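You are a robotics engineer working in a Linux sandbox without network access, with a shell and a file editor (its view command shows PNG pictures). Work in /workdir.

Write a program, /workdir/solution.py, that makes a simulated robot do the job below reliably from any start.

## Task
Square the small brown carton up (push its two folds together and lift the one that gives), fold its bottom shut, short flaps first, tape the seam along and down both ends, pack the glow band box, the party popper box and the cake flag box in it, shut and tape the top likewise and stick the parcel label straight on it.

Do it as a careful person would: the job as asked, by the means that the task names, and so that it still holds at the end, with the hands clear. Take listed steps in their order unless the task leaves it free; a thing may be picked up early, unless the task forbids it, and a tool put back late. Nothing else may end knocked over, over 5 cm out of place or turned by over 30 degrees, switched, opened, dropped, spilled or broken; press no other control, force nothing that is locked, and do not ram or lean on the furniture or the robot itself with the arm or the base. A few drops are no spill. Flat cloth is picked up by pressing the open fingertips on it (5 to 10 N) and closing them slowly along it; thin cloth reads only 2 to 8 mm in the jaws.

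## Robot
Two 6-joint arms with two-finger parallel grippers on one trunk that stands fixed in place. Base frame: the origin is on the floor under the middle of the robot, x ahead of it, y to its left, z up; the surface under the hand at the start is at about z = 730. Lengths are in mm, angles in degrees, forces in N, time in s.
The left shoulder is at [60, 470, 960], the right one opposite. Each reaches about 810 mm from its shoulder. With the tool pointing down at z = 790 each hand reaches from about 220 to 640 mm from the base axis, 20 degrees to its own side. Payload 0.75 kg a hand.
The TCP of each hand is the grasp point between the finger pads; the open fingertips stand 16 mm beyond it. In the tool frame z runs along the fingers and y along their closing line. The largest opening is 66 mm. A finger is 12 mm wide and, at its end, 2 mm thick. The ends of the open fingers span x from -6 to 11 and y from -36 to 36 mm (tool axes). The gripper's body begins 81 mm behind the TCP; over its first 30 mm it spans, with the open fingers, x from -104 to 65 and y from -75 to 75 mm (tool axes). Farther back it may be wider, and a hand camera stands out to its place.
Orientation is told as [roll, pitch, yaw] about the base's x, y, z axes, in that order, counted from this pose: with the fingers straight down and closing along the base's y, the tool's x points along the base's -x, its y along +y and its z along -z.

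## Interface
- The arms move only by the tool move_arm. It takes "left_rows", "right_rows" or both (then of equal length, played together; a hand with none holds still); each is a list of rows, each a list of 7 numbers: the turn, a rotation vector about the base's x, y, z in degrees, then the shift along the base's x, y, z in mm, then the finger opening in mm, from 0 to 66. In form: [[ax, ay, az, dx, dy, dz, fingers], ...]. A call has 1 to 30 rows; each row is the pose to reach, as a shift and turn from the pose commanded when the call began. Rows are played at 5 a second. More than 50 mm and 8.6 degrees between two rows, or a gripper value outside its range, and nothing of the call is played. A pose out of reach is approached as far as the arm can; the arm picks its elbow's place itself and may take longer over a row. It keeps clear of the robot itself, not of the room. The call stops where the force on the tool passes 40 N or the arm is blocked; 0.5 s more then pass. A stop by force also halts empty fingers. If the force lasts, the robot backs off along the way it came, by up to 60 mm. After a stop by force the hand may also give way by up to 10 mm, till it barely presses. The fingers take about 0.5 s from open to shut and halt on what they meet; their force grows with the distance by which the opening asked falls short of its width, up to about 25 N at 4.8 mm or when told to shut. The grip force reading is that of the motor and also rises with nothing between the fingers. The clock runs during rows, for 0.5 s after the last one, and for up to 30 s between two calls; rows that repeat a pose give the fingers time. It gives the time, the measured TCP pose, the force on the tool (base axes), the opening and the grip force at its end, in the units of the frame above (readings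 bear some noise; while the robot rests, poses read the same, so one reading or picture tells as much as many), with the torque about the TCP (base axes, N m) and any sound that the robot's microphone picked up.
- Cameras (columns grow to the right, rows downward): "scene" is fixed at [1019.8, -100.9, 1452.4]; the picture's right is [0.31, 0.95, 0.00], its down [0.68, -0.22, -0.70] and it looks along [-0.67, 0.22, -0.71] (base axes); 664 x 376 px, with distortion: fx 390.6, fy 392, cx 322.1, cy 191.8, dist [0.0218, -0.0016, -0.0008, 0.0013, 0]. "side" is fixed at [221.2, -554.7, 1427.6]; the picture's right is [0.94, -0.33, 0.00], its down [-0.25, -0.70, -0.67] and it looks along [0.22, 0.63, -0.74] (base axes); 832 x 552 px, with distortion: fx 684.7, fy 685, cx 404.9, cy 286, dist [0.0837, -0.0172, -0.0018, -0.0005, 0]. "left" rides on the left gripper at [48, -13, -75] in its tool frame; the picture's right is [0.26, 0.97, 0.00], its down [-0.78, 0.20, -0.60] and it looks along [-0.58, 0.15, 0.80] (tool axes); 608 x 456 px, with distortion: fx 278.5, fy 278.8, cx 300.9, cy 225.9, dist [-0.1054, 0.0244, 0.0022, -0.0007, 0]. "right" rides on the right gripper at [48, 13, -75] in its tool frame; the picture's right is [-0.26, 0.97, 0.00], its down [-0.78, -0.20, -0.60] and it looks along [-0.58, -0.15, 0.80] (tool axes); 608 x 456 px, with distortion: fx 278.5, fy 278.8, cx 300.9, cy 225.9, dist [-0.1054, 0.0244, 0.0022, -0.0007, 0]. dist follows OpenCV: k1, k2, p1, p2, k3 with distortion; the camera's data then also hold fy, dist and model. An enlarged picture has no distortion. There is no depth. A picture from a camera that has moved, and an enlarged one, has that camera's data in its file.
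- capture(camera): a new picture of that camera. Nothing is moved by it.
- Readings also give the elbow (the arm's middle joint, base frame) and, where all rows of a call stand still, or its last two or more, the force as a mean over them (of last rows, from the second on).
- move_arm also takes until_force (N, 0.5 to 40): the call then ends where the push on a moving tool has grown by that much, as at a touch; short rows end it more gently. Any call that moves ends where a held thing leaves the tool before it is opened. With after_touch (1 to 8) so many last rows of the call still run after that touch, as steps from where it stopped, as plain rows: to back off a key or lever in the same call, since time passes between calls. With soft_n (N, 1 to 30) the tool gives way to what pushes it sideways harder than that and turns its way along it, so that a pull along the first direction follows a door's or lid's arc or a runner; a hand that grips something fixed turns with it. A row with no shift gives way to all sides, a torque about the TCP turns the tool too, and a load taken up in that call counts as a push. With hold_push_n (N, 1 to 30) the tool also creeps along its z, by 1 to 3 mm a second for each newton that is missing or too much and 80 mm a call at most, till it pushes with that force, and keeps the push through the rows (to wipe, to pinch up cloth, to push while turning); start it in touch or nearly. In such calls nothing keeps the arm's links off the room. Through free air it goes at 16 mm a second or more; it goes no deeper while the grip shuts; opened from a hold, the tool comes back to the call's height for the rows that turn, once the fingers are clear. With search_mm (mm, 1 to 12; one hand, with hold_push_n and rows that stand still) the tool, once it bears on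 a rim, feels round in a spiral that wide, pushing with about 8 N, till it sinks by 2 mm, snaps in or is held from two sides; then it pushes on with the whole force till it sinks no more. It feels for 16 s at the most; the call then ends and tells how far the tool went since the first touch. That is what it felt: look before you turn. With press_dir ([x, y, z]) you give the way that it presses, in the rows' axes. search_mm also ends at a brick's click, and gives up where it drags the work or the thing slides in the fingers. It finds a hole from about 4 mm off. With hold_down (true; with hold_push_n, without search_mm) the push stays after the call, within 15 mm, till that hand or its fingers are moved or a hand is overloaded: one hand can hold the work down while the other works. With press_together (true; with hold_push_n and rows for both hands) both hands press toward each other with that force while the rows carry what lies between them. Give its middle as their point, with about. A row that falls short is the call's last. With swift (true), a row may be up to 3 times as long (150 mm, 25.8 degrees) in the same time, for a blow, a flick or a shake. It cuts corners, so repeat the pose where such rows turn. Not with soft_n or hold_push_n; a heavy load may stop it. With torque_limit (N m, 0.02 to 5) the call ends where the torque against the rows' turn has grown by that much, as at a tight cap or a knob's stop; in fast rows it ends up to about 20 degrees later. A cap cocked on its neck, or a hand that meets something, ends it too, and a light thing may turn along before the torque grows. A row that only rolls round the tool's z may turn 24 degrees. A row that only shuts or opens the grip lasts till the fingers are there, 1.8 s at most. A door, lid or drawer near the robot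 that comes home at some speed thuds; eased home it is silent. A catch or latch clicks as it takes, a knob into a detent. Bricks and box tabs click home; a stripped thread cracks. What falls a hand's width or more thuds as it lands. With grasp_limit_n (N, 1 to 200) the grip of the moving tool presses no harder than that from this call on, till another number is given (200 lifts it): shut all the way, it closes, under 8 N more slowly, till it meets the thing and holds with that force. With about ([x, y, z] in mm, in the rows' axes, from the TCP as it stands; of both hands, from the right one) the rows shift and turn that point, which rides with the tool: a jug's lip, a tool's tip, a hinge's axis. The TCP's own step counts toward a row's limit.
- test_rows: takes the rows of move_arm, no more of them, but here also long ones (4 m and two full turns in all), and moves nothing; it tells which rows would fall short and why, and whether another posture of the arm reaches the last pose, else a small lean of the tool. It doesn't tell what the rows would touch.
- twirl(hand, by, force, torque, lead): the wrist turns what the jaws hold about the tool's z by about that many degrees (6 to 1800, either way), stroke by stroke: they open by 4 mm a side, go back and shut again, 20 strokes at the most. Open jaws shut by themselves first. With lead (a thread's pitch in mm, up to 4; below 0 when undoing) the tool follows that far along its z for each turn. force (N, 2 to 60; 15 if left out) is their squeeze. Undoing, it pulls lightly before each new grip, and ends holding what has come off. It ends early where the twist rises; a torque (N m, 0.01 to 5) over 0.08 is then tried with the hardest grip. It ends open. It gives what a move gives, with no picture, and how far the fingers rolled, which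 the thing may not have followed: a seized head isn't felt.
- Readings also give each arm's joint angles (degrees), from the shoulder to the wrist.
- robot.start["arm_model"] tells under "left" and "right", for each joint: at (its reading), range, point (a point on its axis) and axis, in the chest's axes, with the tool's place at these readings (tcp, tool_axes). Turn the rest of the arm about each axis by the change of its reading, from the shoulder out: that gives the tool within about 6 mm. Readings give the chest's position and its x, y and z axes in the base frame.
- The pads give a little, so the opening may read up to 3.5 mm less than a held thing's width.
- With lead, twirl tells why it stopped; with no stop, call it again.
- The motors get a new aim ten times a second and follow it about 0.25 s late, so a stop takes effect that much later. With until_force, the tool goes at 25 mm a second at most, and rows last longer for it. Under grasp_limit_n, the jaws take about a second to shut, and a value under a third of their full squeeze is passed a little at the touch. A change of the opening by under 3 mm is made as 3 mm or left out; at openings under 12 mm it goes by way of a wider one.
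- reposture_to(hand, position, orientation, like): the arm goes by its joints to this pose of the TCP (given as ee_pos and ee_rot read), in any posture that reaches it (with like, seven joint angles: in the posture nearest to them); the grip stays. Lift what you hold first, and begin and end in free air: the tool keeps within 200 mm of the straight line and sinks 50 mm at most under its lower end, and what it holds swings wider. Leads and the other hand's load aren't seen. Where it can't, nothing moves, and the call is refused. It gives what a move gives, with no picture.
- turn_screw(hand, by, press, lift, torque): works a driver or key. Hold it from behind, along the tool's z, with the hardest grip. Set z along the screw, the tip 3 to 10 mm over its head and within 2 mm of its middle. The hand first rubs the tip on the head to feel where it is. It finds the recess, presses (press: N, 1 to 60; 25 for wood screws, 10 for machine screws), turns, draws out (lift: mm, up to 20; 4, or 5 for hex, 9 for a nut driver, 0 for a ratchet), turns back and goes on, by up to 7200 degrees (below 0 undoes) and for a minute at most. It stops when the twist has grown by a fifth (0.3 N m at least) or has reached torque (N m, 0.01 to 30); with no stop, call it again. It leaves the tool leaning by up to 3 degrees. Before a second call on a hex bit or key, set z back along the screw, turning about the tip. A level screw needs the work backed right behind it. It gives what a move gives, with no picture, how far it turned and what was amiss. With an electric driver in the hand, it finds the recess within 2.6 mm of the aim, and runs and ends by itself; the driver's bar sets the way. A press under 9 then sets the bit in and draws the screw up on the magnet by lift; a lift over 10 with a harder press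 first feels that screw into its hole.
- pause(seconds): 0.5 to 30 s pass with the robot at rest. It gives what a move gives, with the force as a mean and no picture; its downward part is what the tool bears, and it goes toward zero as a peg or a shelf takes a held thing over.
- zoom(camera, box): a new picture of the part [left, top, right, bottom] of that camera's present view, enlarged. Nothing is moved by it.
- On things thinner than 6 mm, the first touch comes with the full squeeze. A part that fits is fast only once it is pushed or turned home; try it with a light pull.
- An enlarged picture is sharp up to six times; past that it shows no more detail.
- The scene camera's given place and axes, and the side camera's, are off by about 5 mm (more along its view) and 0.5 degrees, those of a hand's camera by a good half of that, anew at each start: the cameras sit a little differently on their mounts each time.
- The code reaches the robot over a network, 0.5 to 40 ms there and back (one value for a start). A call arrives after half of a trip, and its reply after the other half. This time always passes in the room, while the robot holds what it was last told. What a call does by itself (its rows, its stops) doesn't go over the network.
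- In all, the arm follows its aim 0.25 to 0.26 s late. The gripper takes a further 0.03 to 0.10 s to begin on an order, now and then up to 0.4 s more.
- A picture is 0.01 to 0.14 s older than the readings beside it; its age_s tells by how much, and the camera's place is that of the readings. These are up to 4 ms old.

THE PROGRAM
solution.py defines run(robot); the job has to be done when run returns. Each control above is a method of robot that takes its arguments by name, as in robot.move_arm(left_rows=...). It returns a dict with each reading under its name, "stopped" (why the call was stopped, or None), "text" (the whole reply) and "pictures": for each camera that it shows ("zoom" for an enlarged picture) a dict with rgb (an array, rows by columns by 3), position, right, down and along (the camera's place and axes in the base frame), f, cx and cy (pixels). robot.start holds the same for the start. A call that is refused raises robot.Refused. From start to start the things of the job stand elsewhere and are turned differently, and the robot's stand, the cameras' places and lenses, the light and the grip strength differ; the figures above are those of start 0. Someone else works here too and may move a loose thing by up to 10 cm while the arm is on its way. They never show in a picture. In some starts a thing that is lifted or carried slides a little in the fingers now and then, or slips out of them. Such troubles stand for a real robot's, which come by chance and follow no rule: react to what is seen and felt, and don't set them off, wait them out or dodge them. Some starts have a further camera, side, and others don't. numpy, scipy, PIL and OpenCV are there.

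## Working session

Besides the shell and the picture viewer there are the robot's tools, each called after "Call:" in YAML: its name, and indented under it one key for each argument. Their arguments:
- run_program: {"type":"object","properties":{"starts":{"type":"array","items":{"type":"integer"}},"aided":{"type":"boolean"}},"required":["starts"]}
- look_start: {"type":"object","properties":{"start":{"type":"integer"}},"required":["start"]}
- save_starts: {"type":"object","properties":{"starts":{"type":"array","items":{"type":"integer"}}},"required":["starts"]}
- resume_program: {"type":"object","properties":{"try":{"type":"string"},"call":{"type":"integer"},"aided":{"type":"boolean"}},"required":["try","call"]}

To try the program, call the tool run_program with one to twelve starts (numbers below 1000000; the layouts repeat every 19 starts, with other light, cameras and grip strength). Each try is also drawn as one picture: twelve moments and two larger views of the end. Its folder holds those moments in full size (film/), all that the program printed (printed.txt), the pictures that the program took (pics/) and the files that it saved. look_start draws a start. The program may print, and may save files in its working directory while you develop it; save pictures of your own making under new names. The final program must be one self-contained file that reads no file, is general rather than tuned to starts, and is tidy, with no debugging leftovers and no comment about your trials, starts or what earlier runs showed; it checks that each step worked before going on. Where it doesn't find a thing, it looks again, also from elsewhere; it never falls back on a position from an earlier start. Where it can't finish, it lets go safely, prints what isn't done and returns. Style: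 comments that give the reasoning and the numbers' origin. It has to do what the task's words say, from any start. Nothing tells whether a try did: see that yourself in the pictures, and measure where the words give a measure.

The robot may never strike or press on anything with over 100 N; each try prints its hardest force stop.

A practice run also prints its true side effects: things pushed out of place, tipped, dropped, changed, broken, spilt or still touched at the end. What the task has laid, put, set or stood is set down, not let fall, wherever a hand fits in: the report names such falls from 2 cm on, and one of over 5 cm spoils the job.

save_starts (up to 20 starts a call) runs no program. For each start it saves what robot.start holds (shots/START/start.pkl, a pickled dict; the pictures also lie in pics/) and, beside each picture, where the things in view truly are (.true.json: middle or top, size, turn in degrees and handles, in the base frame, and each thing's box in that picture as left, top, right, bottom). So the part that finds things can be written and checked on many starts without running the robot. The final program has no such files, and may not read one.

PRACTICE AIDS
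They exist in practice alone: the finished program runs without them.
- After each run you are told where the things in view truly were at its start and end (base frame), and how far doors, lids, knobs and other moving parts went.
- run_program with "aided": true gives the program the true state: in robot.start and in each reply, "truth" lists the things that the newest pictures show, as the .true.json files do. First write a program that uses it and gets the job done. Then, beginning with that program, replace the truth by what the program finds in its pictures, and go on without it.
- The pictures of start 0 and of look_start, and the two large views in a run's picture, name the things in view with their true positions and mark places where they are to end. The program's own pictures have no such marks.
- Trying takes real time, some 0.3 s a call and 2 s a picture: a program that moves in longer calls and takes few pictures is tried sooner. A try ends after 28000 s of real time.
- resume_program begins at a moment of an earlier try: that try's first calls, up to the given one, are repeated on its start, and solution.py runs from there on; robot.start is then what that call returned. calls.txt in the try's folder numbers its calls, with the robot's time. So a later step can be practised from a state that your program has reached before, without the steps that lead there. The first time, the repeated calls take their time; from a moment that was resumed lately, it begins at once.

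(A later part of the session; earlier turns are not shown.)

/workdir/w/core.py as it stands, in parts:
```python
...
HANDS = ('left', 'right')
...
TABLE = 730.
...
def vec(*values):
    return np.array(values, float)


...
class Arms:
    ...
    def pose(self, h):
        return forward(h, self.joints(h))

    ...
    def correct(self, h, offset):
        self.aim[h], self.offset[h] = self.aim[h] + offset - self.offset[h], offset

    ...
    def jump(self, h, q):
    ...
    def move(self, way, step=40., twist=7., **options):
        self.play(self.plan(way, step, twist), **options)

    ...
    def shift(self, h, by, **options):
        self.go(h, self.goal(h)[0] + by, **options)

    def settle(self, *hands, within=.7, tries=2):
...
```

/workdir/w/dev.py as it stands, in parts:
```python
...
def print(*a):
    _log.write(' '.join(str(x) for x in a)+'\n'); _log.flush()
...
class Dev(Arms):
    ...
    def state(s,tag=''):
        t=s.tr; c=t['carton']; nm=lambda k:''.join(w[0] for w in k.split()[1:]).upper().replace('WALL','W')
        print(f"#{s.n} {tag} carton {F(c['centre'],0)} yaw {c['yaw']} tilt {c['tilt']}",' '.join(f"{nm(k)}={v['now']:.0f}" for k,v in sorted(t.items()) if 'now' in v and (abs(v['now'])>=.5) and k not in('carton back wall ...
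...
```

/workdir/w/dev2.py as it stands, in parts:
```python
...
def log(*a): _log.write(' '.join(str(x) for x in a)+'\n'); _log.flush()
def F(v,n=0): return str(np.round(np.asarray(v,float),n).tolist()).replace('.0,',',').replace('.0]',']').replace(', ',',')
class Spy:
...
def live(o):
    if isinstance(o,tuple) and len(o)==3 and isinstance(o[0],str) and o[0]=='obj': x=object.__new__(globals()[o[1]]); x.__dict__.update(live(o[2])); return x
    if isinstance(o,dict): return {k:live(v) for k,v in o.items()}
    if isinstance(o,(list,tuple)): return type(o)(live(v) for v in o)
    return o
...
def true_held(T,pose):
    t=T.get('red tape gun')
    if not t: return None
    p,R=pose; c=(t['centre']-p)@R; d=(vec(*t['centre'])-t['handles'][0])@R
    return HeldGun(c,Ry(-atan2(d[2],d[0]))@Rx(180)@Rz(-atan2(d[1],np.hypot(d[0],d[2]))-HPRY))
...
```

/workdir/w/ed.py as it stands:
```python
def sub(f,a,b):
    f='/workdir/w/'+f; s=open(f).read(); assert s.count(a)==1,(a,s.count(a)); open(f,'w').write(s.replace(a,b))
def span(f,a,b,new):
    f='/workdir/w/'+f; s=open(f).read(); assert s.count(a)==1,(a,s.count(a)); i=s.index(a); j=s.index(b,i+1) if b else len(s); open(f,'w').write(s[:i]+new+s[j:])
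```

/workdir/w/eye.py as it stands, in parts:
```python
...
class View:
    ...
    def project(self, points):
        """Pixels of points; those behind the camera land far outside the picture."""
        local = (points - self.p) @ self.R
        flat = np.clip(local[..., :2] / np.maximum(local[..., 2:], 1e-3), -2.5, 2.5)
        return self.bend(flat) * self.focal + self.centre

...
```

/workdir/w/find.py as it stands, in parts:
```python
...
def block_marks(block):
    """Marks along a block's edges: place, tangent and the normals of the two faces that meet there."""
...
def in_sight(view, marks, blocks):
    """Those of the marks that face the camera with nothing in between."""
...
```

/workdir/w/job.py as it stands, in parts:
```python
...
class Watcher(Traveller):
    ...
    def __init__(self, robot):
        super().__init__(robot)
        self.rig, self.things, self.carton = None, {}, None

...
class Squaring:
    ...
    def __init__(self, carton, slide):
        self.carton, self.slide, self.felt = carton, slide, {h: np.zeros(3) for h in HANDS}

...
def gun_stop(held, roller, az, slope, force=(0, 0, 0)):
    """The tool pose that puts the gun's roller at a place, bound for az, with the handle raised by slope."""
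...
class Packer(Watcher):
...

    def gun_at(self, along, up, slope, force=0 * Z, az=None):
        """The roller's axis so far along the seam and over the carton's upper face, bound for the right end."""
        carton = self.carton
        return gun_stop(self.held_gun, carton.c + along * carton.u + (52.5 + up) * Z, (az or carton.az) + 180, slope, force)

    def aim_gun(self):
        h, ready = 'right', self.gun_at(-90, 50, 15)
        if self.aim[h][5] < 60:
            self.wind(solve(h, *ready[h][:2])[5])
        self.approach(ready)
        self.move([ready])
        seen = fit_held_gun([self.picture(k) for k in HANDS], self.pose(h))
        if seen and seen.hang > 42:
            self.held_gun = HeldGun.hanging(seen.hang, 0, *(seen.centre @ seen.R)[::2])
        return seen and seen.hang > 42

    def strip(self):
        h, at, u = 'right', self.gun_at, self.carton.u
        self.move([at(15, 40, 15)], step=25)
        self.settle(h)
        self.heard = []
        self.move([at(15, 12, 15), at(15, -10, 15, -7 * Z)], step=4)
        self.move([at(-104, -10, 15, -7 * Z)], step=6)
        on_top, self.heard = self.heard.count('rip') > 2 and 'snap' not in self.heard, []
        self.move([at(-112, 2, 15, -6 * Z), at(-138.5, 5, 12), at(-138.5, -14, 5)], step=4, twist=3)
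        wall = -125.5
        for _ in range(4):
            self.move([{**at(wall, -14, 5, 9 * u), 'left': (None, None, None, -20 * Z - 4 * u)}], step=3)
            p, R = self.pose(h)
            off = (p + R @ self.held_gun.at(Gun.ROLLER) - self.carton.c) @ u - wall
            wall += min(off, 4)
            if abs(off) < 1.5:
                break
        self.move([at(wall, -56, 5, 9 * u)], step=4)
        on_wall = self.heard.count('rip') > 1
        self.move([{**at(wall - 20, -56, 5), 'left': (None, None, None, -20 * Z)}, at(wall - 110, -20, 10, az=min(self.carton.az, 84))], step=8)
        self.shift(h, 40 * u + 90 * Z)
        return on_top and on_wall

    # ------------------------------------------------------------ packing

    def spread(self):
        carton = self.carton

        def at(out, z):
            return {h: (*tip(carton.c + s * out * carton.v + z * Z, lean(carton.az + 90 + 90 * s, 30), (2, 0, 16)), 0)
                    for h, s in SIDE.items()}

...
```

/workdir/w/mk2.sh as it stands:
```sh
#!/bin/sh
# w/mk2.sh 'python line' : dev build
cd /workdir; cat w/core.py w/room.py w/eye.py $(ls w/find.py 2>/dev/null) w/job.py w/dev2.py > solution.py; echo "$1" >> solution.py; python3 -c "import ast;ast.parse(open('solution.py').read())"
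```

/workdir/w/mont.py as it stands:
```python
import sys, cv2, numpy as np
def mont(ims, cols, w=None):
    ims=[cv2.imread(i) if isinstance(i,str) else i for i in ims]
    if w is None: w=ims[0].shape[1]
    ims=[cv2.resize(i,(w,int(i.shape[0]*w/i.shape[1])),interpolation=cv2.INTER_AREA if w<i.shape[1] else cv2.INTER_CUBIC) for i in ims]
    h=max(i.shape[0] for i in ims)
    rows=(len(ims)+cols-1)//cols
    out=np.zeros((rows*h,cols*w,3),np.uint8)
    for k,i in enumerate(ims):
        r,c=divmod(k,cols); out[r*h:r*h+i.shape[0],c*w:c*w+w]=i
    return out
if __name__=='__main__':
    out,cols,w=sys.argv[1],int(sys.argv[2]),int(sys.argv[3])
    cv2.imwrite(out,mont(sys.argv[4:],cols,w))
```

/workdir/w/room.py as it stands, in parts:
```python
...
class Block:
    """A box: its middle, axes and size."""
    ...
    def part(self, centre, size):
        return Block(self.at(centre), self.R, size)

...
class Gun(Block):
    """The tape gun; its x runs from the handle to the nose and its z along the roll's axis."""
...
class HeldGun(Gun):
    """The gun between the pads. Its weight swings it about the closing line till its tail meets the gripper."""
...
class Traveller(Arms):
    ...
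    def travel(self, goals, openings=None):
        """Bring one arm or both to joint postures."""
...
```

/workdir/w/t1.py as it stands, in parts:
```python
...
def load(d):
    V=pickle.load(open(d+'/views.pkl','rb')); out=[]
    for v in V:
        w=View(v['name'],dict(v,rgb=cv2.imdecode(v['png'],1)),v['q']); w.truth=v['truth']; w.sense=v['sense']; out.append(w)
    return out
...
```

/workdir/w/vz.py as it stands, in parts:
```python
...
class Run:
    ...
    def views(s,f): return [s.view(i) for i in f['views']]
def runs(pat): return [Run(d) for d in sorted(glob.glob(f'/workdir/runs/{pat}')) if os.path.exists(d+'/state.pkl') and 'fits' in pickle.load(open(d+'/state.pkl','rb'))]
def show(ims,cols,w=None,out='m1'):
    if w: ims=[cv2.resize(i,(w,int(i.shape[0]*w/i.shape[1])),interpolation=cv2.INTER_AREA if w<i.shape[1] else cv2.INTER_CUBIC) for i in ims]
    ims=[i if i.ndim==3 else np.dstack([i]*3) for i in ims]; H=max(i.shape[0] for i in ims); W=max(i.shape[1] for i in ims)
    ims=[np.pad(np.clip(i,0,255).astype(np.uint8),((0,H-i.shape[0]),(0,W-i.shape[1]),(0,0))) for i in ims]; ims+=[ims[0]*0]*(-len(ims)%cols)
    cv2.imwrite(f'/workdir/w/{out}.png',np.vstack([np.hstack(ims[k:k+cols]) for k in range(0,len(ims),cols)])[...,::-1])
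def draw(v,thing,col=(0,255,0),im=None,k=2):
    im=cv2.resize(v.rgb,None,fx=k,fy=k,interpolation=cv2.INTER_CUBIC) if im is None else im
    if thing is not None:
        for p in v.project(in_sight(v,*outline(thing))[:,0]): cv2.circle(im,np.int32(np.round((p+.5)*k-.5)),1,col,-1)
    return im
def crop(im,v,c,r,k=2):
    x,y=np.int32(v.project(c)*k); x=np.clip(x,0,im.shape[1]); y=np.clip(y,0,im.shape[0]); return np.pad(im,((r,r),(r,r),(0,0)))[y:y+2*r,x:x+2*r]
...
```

```bash
cd /workdir/runs; d=$(ls -d 08[6-9]* | tail -1); cat $d/log.txt | cut -c1-220; python3 ../w/mont.py ../w/m1.png 2 600 $(ls $d/pics/*.png | tail -2)
```

```text
resumed /workdir/runs/085_start24/keys.pkl 7 0.02
== 7 taping the rest of the bottom at call 222, 0s
#227 tape gun v1 [381.4,-347.9,768] yaw 2.8 r0.81 | true None 
#244 held_gun v4 [50.5,-16.1,37.1] hang 43.8 pry -0.4 r0.52 | true [56.8,-17.2,28.6] hang 46.3 pry -1.0 3s
    above hang 46.6 pry -1.2 yaw-az 2.2 roller u10 v-4 z31 az 85.0 sh 87.7 Fu -6.0 M [-0.4,0.12,0.25] []
    down hang 46.4 pry 6.7 yaw-az 1.5 roller u21 v-3 z12 az 85.0 sh 87.7 Fu -0.0 M [1.62,0.16,0.33] ['rip']
    top end hang 45.8 pry 7.0 yaw-az 1.0 roller u-98 v0 z12 az 85.0 sh 87.7 Fu 3.8 M [1.14,-0.11,-0.2] ['rip', 'rip', 'rip', 'rip', 'rip']
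    corner hang 42.9 pry -3.1 yaw-az -1.4 roller u-147 v8 z-29 az 85.0 sh 87.7 Fu 0.2 M [-0.15,0.28,0.06] []
    wall hang 42.3 pry -5.4 yaw-az -2.7 roller u-127 v15 z-32 az 85.0 sh 87.7 Fu -8.8 M [-0.53,0.23,0.19] ['rip']
    wall-24 hang 41.9 pry -5.0 yaw-az -2.7 roller u-125 v14 z-42 az 85.0 sh 87.7 Fu -6.9 M [-0.4,0.34,-0.04] ['rip']
    want 20 hang 42.1 pry -5.2 yaw-az -2.6 roller u-126 v20 z-48 az 85.0 sh 87.7 Fu -6.9 M [-0.41,0.33,0.07] []
    want 16 hang 42.0 pry -5.2 yaw-az -2.7 roller u-126 v16 z-48 az 85.0 sh 87.7 Fu -7.9 M [-0.45,0.35,-0.05] []
    want 12 hang 41.7 pry -5.3 yaw-az -3.2 roller u-125 v14 z-48 az 85.0 sh 87.7 Fu -8.2 M [-0.44,0.32,0.01] []
    want 8 hang 41.4 pry -5.6 yaw-az -3.3 roller u-126 v8 z-50 az 85.0 sh 87.7 Fu -7.3 M [-0.42,0.29,-0.03] []
    want 4 hang 42.0 pry -5.2 yaw-az -2.7 roller u-125 v2 z-48 az 85.0 sh 87.7 Fu -6.3 M [-0.42,0.3,0.06] []
    want 0 hang 41.6 pry -5.2 yaw-az -3.3 roller u-125 v2 z-47 az 85.0 sh 87.7 Fu -7.3 M [-0.45,0.26,-0.05] []
    want -24 hang 42.2 pry -5.7 yaw-az -2.7 roller u-124 v-25 z-61 az 85.0 sh 87.7 Fu -5.6 M [-0.44,0.25,-0.05] []
    want -20 hang 42.2 pry -5.0 yaw-az -2.7 roller u-124 v-20 z-60 az 85.0 sh 87.7 Fu -6.1 M [-0.4,0.34,-0.1] []
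    want -16 hang 41.6 pry -5.3 yaw-az -3.4 roller u-125 v-14 z-61 az 85.0 sh 87.7 Fu -6.7 M [-0.4,0.3,-0.02] []
    want -12 hang 42.0 pry -5.5 yaw-az -2.7 roller u-124 v-14 z-62 az 85.0 sh 87.7 Fu -5.2 M [-0.36,0.34,-0.02] []
    want -8 hang 41.6 pry -5.3 yaw-az -3.3 roller u-125 v-6 z-60 az 85.0 sh 87.7 Fu -6.8 M [-0.36,0.31,-0.01] []
    want -4 hang 41.8 pry -5.3 yaw-az -2.7 roller u-125 v-6 z-62 az 85.0 sh 87.7 Fu -6.2 M [-0.32,0.33,0.01] []
    want 0 hang 42.1 pry -5.4 yaw-az -2.7 roller u-125 v-1 z-61 az 85.0 sh 87.7 Fu -7.3 M [-0.38,0.32,-0.05] []
FAILED #289 Trouble('end of test') ['tape_half:1729', 'strip:2136']
```

```bash
cd /workdir/runs; d=087_start24; ls $d/pics/*.png | wc -l; ls $d/film; python3 ../w/mont.py ../w/m1.png 3 530 $(ls $d/pics/*right.png | sed -n '7p;8p;9p;10p;15p'; ls $d/pics/*right.png | tail -1)
```

```text
25
00_494s.png
01_494s.png
02_521s.png
03_521s.png
04_521s.png
05_549s.png
06_549s.png
07_579s.png
08_579s.png
09_579s.png
10_607s.png
11_607s.png
```

View /workdir/w/m1.png

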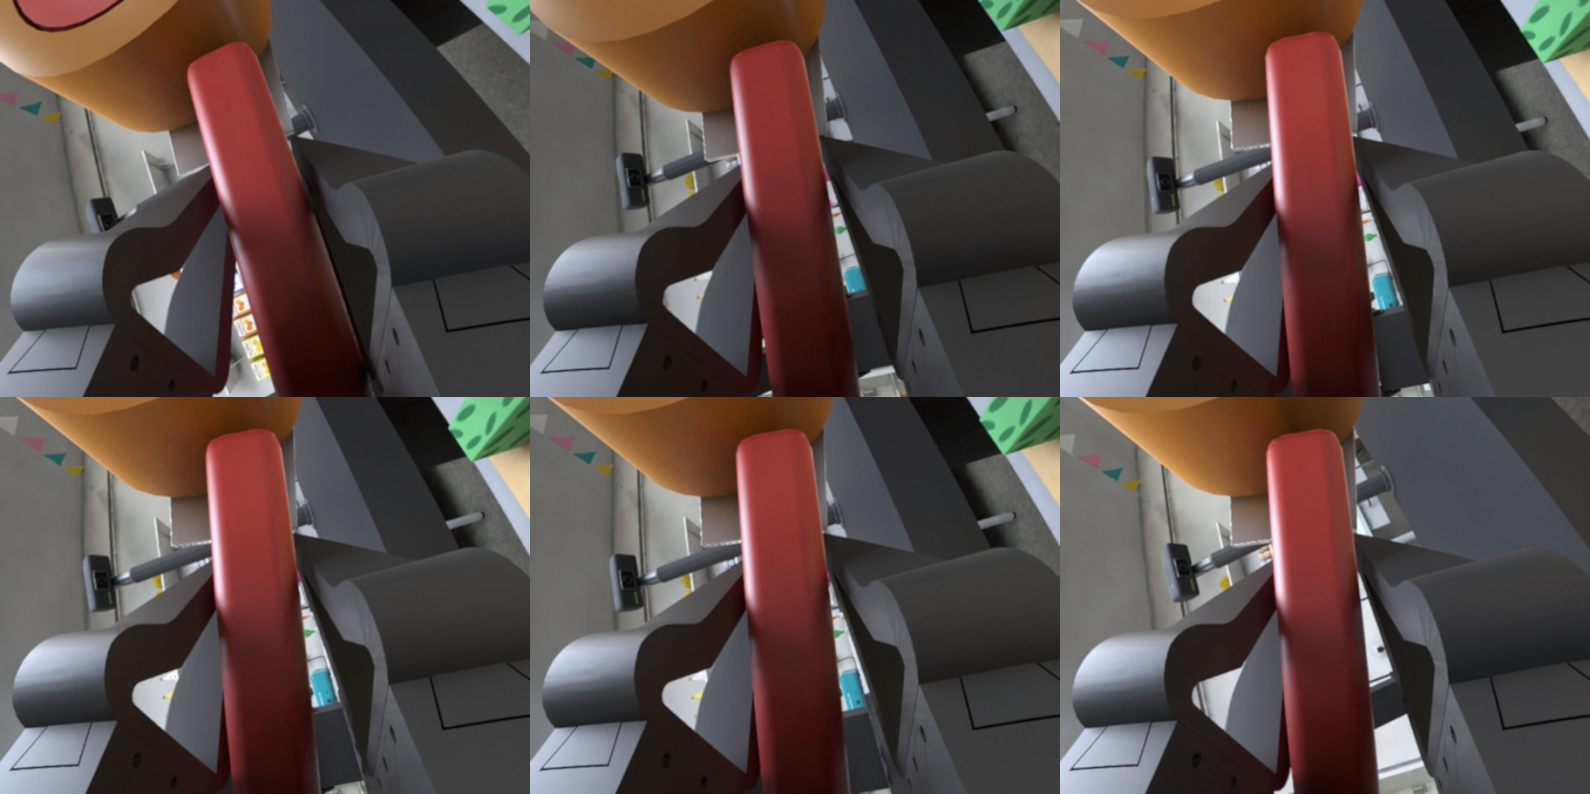

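```bash
cd /workdir/runs; python3 - <<'E'
import cv2,numpy as np
a=cv2.imread('087_start24/film.png'); print(a.shape); b=cv2.imread('087_start24/film/11_607s.png'); print(b.shape)
cv2.imwrite('../w/m1.png',a[-a.shape[0]*2//5:])
E
```

```text
(1000, 1280, 3)
(400, 640, 3)
```

View /workdir/w/m1.png

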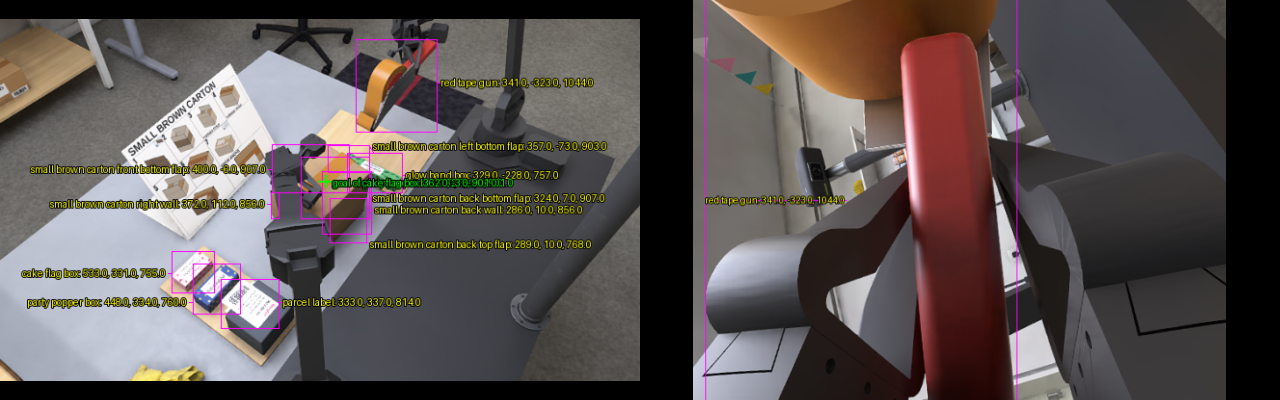

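```bash
cd /workdir/w; cat > t18.py <<'E'
exec(open('/workdir/w/vz.py').read())
ims=[]
R=Run('085_start24'); fs=[f for f in R.fits if f['kind']=='fit_held_gun']
for f in (fs[0],fs[1],fs[6]):
    V=R.views(f); p,M=f['pose']; T=f['true']; g=HeldGun(p+M@T.centre+vec(-8.5,0,1.5),M@T.R)
    for v in V:
        im=draw(v,g,k=1.0*2); hb=g.part((-87.5,-16,0),(131,19,28))
        for q in v.project(in_sight(v,block_marks(hb),[hb])[:,0]): cv2.circle(im,np.int32(np.round((q+.5)*2-.5)),2,(0,255,255),-1)
        ims.append(im)
show(ims[1::2]+ims[::2],3,560)
E
timeout 300 python3 t18.py
```

```text
(no output)
```

View /workdir/w/m1.png

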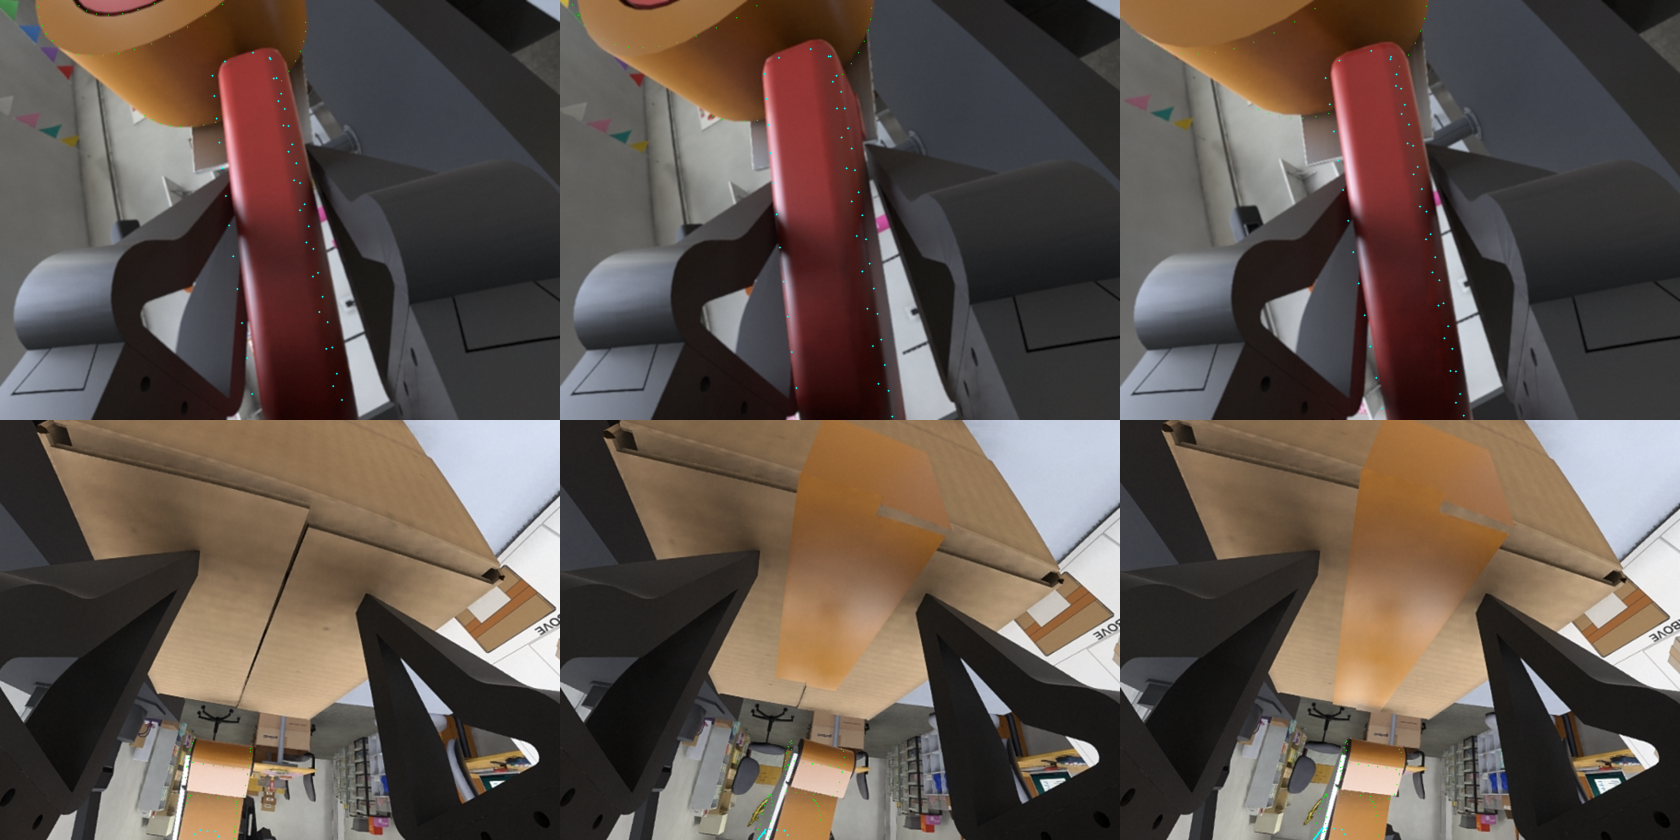

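```bash
cd /workdir/w; cat > t18.py <<'E'
exec(open('/workdir/w/vz.py').read())
for R in runs('08[05]*')+runs('087*'):
    out=[]
    S=[R.shots[f['views'][-1]] for f in R.fits if f['kind']=='fit_held_gun'] if '087' not in R.name else [s for s in R.shots.values() if s['name']=='right' and s['index']>3][:10]
    for s in S:
        t=s['truth'].get('red tape gun'); p,M=s['state']['tool']['right']
        if not t: continue
        g=true_held(s['truth'],(p,M)); W=M@g.R
        out.append(f"h{g.hang:.0f} p{-np.degrees(np.arcsin(g.R[1,0])):.0f} roll {t['tilt']-np.degrees(np.arccos(W[2,2])):.0f} w{s['state']['width']['right']} |")
    if out: print(R.name,*out)
E
timeout 300 python3 t18.py; grep -h "take_gun" ../runs/085_start24/trace.txt | cut -c1-120 | sed -n 1,24p; grep -c . /dev/null; grep -h "grip" ../runs/085_start24/calls.txt | head -3
```

```text
080_start22 h47 p0 roll -1 w21.8 | h45 p-1 roll 1 w21.8 | h44 p-1 roll 1 w21.8 | h53 p-0 roll 1 w21.8 |
080_start26 h48 p-0 roll 0 w21.8 | h46 p-4 roll 2 w22.3 | h57 p-1 roll 0 w21.8 | h49 p0 roll -0 w21.8 | h50 p-0 roll -0 w21.8 |
080_start29 h35 p0 roll -1 w21.7 | h26 p0 roll 1 w21.7 | h17 p1 roll -0 w21.7 | h36 p0 roll -1 w21.7 | h33 p-1 roll 1 w21.7 | h20 p-0 roll 1 w21.7 |
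085_start19 h50 p-1 roll -0 w21.7 | h49 p-1 roll -1 w21.8 | h49 p-0 roll -0 w21.7 | h48 p-1 roll -1 w21.7 |
085_start20 h51 p0 roll -0 w21.6 | h52 p0 roll -0 w21.6 |
085_start21 h49 p-0 roll -0 w21.7 | h53 p0 roll 0 w21.7 | h52 p-0 roll -1 w21.7 | h49 p0 roll -0 w21.7 |
085_start24 h50 p0 roll -0 w21.8 | h46 p-2 roll -6 w21.8 | h47 p-0 roll -2 w21.8 | h42 p-1 roll -0 w21.8 | h48 p0 roll -0 w21.8 | h45 p-1 roll 0 w21.8 | h41 p-1 roll 0 w21.8 | h49 p-0 roll -1 w21.8 | h46 p-1 roll 0 w21.8 | h42 p-1 roll 0 w21.8 |
085_start25 h51 p-0 roll -1 w21.9 | h52 p-0 roll -0 w21.6 | h50 p0 roll -1 w21.9 | h51 p-0 roll -0 w21.6 |
085_start29 h50 p1 roll -1 w21.7 | h50 p1 roll -0 w21.7 |
085_start35 h52 p-1 roll -1 w21.7 | h51 p-1 roll -0 w21.6 | h52 p-1 roll 0 w21.7 | h50 p-0 roll -0 w21.7 |
087_start24 h46 p-1 roll -4 w21.8 | h47 p-1 roll -4 w21.8 | h46 p7 roll -2 w22.7 | h46 p7 roll -3 w22.7 | h43 p-3 roll 1 w21.8 | h42 p-5 roll 3 w21.8 | h42 p-5 roll 3 w22.1 | h42 p-5 roll 3 w22.1 | h42 p-5 roll 3 w22.1 | h42 p-5 roll 3 w22.1 |
#155 take_gun:1657 r p=[326,-366,763] e=[0.4,0.7,0.5] F=[4,1,4] w=50.2 
#158 take_gun:1659 r p=[328,-365,764] e=[2.2,1.3,0.9] F=[3,-0,8] w=21.8 
#159 take_gun:1664 r p=[433,-361,929] e=[-0,0.6,-2.9] F=[-11,-3,-6] w=21.8 
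#160 take_gun:1665 r p=[482,-359,947] e=[-1.1,0.4,-3.7] F=[-13,-3,-6] w=21.8 
#161 take_gun:1666 r p=[449,-373,996] e=[2.6,1.3,-4.9] F=[12,4,-2] w=21.8 
#230 take_gun:1657 r p=[327,-367,763] e=[0.5,1,0.4] F=[4,-0,4] w=49.9 
#233 take_gun:1659 r p=[328,-366,760] e=[2,2,-3] F=[3,-0,8] w=21.8 
#234 take_gun:1664 r p=[434,-362,927] e=[0.2,1.4,-4.9] F=[-10,-2,-6] w=22.4 
#235 take_gun:1665 r p=[483,-360,945] e=[-1,1.4,-5.3] F=[-12,-3,-7] w=22.1 
#236 take_gun:1666 r p=[448,-373,995] e=[0.9,1.7,-5.8] F=[12,4,-3] w=22.1 
#268 take_gun:1657 r p=[329,-366,763] e=[1.1,1,-0.4] F=[3,2,4] w=50.2 
#271 take_gun:1659 r p=[332,-365,761] e=[4.3,2,-1.7] F=[3,1,10] w=21.8 
#272 take_gun:1664 r p=[436,-363,929] e=[0.9,1.3,-2.9] F=[-11,-3,-6] w=21.8 
#273 take_gun:1665 r p=[485,-362,947] e=[-0.5,0.5,-3.5] F=[-12,-3,-8] w=21.8 
#274 take_gun:1666 r p=[449,-375,998] e=[0.9,2.2,-3.2] F=[12,3,-2] w=21.8 
#321 take_gun:1657 r p=[327,-364,763] e=[0.6,2.3,-0.3] F=[3,2,4] w=49.9 
#324 take_gun:1659 r p=[329,-366,762] e=[1.9,0.6,-0.9] F=[-2,-2,4] w=21.8 
#325 take_gun:1664 r p=[436,-363,930] e=[1.8,0,-1.6] F=[-10,-3,-7] w=21.8 
#326 take_gun:1665 r p=[485,-361,949] e=[-0.1,0.1,-2.1] F=[-12,-2,-7] w=21.8 
#327 take_gun:1666 r p=[450,-375,999] e=[2.3,0.4,-1.8] F=[11,4,-2] w=21.8 
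#387 take_gun:1657 r p=[330,-363,763] e=[1.1,1.4,0.3] F=[3,2,4] w=50.2 
#390 take_gun:1659 r p=[331,-363,760] e=[2.8,1.5,-2.6] F=[4,1,7] w=21.8 
#391 take_gun:1664 r p=[436,-360,927] e=[-0.4,1.4,-4.1] F=[-11,-2,-6] w=22.1 
#392 take_gun:1665 r p=[486,-359,945] e=[-0.4,1.4,-5.6] F=[-12,-3,-6] w=21.8 
0
```

```bash
cd /workdir/runs; tail -4 085_start25/log.txt | cut -c1-400; tail -4 085_start25/trace.txt | cut -c1-200; tail -3 085_start25/calls.txt | cut -c1-400; grep -h reposture 085_start*/calls.txt | cut -c1-260 | awk '!s[$0]++' | tail -12; cd ../w; python3 - <<'E'
exec(open('/workdir/w/vz.py').read())
R=Run('085_start25')
for l in R.D['lags'][-3:]: print(l['h'],l['where'],F(l['aim']),F(l['read']))
E
```

```text
== 18 sticking the label on at call 522, 2130s
#525 label feeder v108 [324.1,326.3,776.5] yaw -179.2 r0.63 | true [333,324,776.5] yaw 180.0 
#534 carton v110 [381.5,10.3] az 70.0 sh 90 [90,90,90,90] r0.45 | true [389.2,6.3] az 69.0 sh 93 [90,90,90,90] 
FAILED #546 Trouble('the robot refused a move: it found no way there; nothing moved') ['label:1890', 'approach:591', 'travel:555', 'jump:239', 'call:186']
#540 label:1872 l p=[403,338,825] e=[0.6,-0.6,-0.5] F=[10,0,-7] w=34.0 
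#541 label:1873 l p=[400,338,829] e=[-1.7,-0.2,3.6] F=[0,0,1] w=0.3 
#542 label:1874 l p=[436,339,938] e=[-1.2,-0.1,-0.9] F=[-0,-0,-6] w=0.0 
#546 travel:558 l p=[496,349,976] e=[2,-0,0.5] F=[0,0,4] w=0.3 
544 1203.8 s move_arm
545 1210.5 s move_arm
546 1215.4 s move_arm
276 633.0 s reposture_to
277 635.0 s reposture_to
85 166.3 s reposture_to
86 168.3 s reposture_to
96 195.3 s reposture_to
97 197.4 s reposture_to
266 610.7 s reposture_to
267 612.8 s reposture_to
277 639.4 s reposture_to
278 641.5 s reposture_to
557 1269.5 s reposture_to
575 1308.4 s reposture_to
left label:1873 [-1,50,88,46,102,102] [-2,49,89,49,100,102]
left label:1874 [-1,41,78,50,115,116] [-2,41,79,54,112,117]
left travel:558 [20,0,115,-21,30,-92] [19,0,114,-17,28,-92]
```

```bash
cd /workdir/w; python3 - <<'E'
from ed import sub, span
span('job.py',"    def gun_at(self, along","    def aim_gun",'''    def gun_at(self, along, up, slope, force=0 * Z, az=None, aside=0.):
        """The roller's axis so far along the seam and over the carton's upper face, bound for the right end."""
        carton = self.carton
        roller = carton.c + along * carton.u + aside * carton.v + (52.5 + up) * Z
        return gun_stop(self.held_gun, roller, (az or carton.az) + 180, slope, force)

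''')
span('job.py',"    def strip(self):","    # ------------------------------------------------------------ packing",'''    def strip(self):
        h, at, u = 'right', self.gun_at, self.carton.u
        square = min(self.carton.az + self.carton.shear - 90, 95)
        self.move([at(15, 40, 15)], step=25)
        self.settle(h)
        self.heard = []
        self.move([at(15, 12, 15), at(15, -10, 15, -7 * Z)], step=4)
        self.move([at(-104, -10, 15, -7 * Z)], step=6)
        on_top = self.heard.count('rip') > 2 and 'snap' not in self.heard
        self.move([at(-112, 2, 15, -6 * Z), at(-138.5, 5, 12)], step=4, twist=3)
        wall = -125.5
        for aside in (-3, -17, 11):
            self.move([at(wall - 13, -11, 5, 0 * u, square, aside)], step=4, twist=3)
            self.heard = []
            for _ in range(4):
                self.move([{**at(wall, -11, 5, 9 * u, square, aside), 'left': (None, None, None, -20 * Z - 4 * u)}], step=3)
                p, R = self.pose(h)
                off = (p + R @ self.held_gun.at(Gun.ROLLER) - self.carton.c) @ u - wall
                wall += min(off, 4)
                if abs(off) < 1.5:
                    break
            self.move([at(wall, -56, 5, 9 * u, square, aside)], step=4)
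            on_wall = self.heard.count('rip') > 1
            self.move([{**at(wall - 10, -56, 5, 0 * u, square, aside), 'left': (None, None, None, -20 * Z)}], step=8)
            if on_wall or not on_top:
                break
        self.move([at(wall - 110, -20, 10, az=min(self.carton.az, 84))], step=8)
        self.shift(h, 40 * u + 90 * Z)
        return on_top and on_wall

''')
E
cat > e46.py <<'E'
def run(robot):
    global P,S
    P=Packer.__new__(Packer); P.load={}; S=Spy(robot); S.where=''; Packer.__init__(P,S); P.step=0
    st=live(pickle.load(open('/workdir/runs/085_start25/state.pkl','rb'))['states'][18][2])
    for h in HANDS: P.correct(h,st['offset'][h])
    P.friction,P.sag=st['friction'],st['sag']; P.room['unseen']=[Block((500,0,TABLE+20),np.eye(3),(1000,2000,100))]
    h='left'; out=[]
    for q3,q5 in [(-21,-92),(-21,-60),(-21,-120),(0,-92),(-45,-92),(21,-92),(21,92),(0,0),(-90,-90),(90,90),(90,-90),(150,0),(-150,100),(45,160)]:
        q=vec(20,0,115,q3,30*np.sign(P.aim[h][4]),q5); P.travel({h:q}); res=''
        for k in range(2):
            try: P.jump(h,P.aim[h]*vec(1,1,1,1,-1,1)); res+='o'
            except Trouble as e: res+='X'
        log(q3,q5,q[4],res)
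E
./mk2.sh "$(cat e46.py)"
```

```text
(no output)
```

Call:
run_program:
  starts: [25]
  aided: true

```text
start 25: the program ran to its end; ended at 131 s after 45 calls; force stops 0; side effects: none; picture: runs/088_start25/film.png
truly, at the start (base frame, mm): small brown carton middle [344.0, 94.0, 732.0], turned -84.0 degrees; glow band box middle [448.0, -300.0, 757.0], turned -82.0 degrees; small brown carton inside top [300.0, 89.0, 808.0], turned -84.0 degrees; party popper box middle [474.0, 324.0, 760.0], turned 90.0 degrees; cake flag box middle [559.0, 325.0, 755.0], turned 90.0 degrees; parcel label middle [359.0, 324.0, 814.0], turned 90.0 degrees; label feeder middle [333.0, 324.0, 776.0], turned 90.0 degrees; small brown carton back wall middle [361.0, -55.0, 741.0], turned to 178.0 degrees (shut 90.0, open 0.0); small brown carton back bottom flap middle [273.0, -65.0, 741.0], turned to 0.0 degrees (shut 90.0, open 0.0); small brown carton back top flap middle [449.0, -45.0, 741.0], turned to 0.0 degrees (shut 90.0, open 0.0); small brown carton right top flap middle [449.0, -80.0, 734.0], turned to -0.0 degrees (shut 90.0, open 0.0); order board middle [434.0, 324.0, 734.0], turned 90.0 degrees; small brown carton left wall middle [340.0, 129.0, 738.0], turned to 2.0 degrees (shut 90.0, open 0.0); small brown carton left top flap middle [425.0, 139.0, 738.0], turned to 0.0 degrees (shut 90.0, open 0.0); small brown carton front bottom flap middle [256.0, 84.0, 732.0], turned to 0.0 degrees (shut 90.0, open 0.0); small brown carton front top flap middle [432.0, 104.0, 732.0], turned to 0.0 degrees (shut 90.0, open 0.0)
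truly, at the end (base frame, mm): small brown carton middle [344.0, 94.0, 732.0], turned -84.0 degrees; glow band box middle [448.0, -300.0, 757.0], turned -82.0 degrees; small brown carton inside top [300.0, 89.0, 808.0], turned -84.0 degrees; party popper box middle [474.0, 324.0, 760.0], turned 90.0 degrees; cake flag box middle [559.0, 325.0, 755.0], turned 90.0 degrees; parcel label middle [359.0, 324.0, 814.0], turned 90.0 degrees; small brown carton back wall middle [361.0, -55.0, 741.0], turned to 178.0 degrees (shut 90.0, open 0.0); small brown carton back bottom flap middle [273.0, -65.0, 741.0], turned to 0.0 degrees (shut 90.0, open 0.0); small brown carton back top flap middle [449.0, -45.0, 741.0], turned to 0.0 degrees (shut 90.0, open 0.0); small brown carton right top flap middle [449.0, -80.0, 734.0], turned to -0.0 degrees (shut 90.0, open 0.0); label feeder middle [333.0, 324.0, 776.0], turned 90.0 degrees; order board middle [434.0, 324.0, 734.0], turned 90.0 degrees; small brown carton left top flap middle [425.0, 139.0, 738.0], turned to 0.0 degrees (shut 90.0, open 0.0); small brown carton front top flap middle [432.0, 104.0, 732.0], turned to 0.0 degrees (shut 90.0, open 0.0); small brown carton front bottom flap middle [256.0, 84.0, 732.0], turned to 0.0 degrees (shut 90.0, open 0.0); small brown carton left wall middle [340.0, 129.0, 738.0], turned to 2.0 degrees (shut 90.0, open 0.0)
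truly, parts that move: small brown carton back wall turns from 90 (shut) to 0 (open) degrees: 178 at the start, 178 to 178 on the way, 178 at the end; small brown carton back bottom flap turns from 90 (shut) to 0 (open) degrees: 0 at the start, 0 to 0 on the way, 0 at the end; small brown carton back top flap turns from 90 (shut) to 0 (open) degrees: 0 at the start, 0 to 0 on the way, 0 at the end; small brown carton right top flap turns from 90 (shut) to 0 (open) degrees: -0 at the start, -0 to -0 on the way, -0 at the end; small brown carton left wall turns from 90 (shut) to 0 (open) degrees: 2 at the start, 2 to 2 on the way, 2 at the end; small brown carton left top flap turns from 90 (shut) to 0 (open) degrees: 0 at the start, 0 to 0 on the way, 0 at the end; small brown carton front bottom flap turns from 90 (shut) to 0 (open) degrees: 0 at the start, 0 to 0 on the way, 0 at the end; small brown carton front top flap turns from 90 (shut) to 0 (open) degrees: 0 at the start, 0 to 0 on the way, 0 at the end
```

```bash
cd /workdir/runs; cat 088*/log.txt | cut -c1-220
```

```text
-21 -92 30.0 oo
-21 -60 30.0 oo
-21 -120 30.0 oo
0 -92 30.0 oo
-45 -92 30.0 oo
21 -92 30.0 oo
21 92 30.0 oo
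0 0 30.0 oo
-90 -90 30.0 oo
90 90 30.0 oo
90 -90 30.0 oo
150 0 30.0 oo
-150 100 30.0 oo
45 160 30.0 oo
```

```bash
cd /workdir/runs; python3 - <<'E'
import cv2,numpy as np,glob
def last(r,n): return [cv2.imread(p) for p in sorted(glob.glob(r+'/pics/*.png'),key=lambda p:int(p.split('/')[-1].split('_')[0]))[-n:]]
a=cv2.imread('085_start25/film.png')[-400:]
L=last('085_start25',2)+last('085_start35',7)[:4]
L=[cv2.resize(i,(426,320)) for i in L]
cv2.imwrite('../w/m1.png',np.vstack([a[:,:1278],np.hstack(L[:3]),np.hstack(L[3:])]))
E
grep -l "575 .*reposture" 085*/calls.txt; grep -c . 085_start25/calls.txt; grep reposture 085_start{19,21,25,35}/calls.txt | awk '$1~/:5/' 
```

```text
085_start35/calls.txt
546
085_start19/calls.txt:534 1214.7 s reposture_to
085_start19/calls.txt:562 1278.0 s reposture_to
085_start21/calls.txt:530 1159.6 s reposture_to
085_start21/calls.txt:556 1219.0 s reposture_to
085_start35/calls.txt:557 1269.5 s reposture_to
085_start35/calls.txt:575 1308.4 s reposture_to
```

View /workdir/w/m1.png

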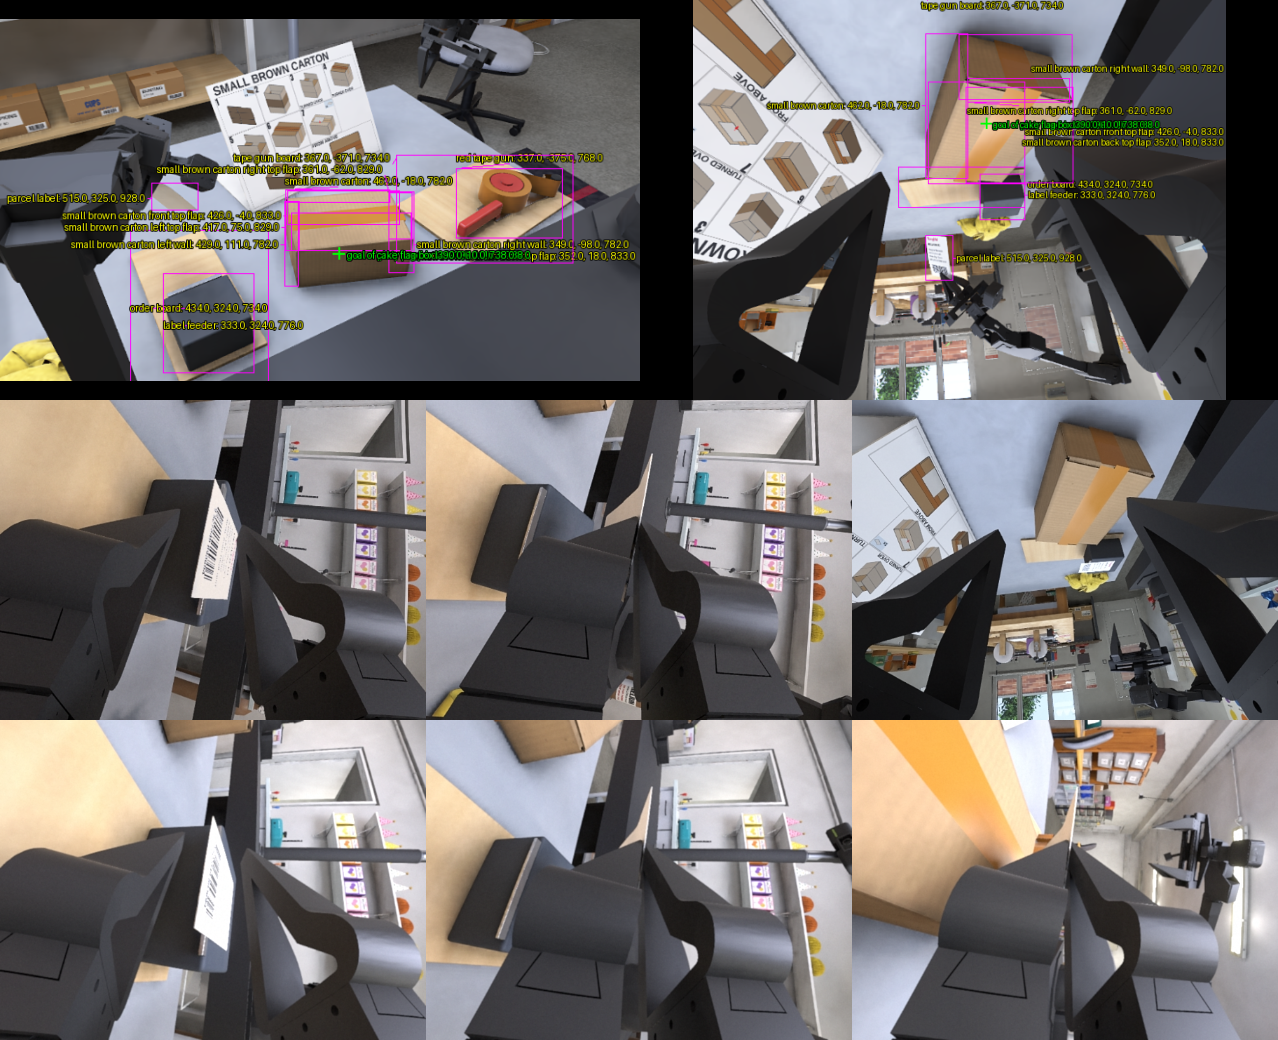

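```bash
cd /workdir/w; cat > t19.py <<'E'
exec(open('/workdir/w/vz.py').read())
ims=[]
for r in sys.argv[1:]:
    R=Run(r); f=[f for f in R.fits if f['kind']=='fit_carton'][-1]
    for v in R.views(f)[:2]: ims.append(crop(draw(v,None,k=3),v,f['true'].c+40*Z,300,3)[40:560])
show(ims[::2]+ims[1::2],len(ims)//2,520)
E
timeout 300 python3 t19.py 085_start19 085_start21 085_start35
```

```text
(no output)
```

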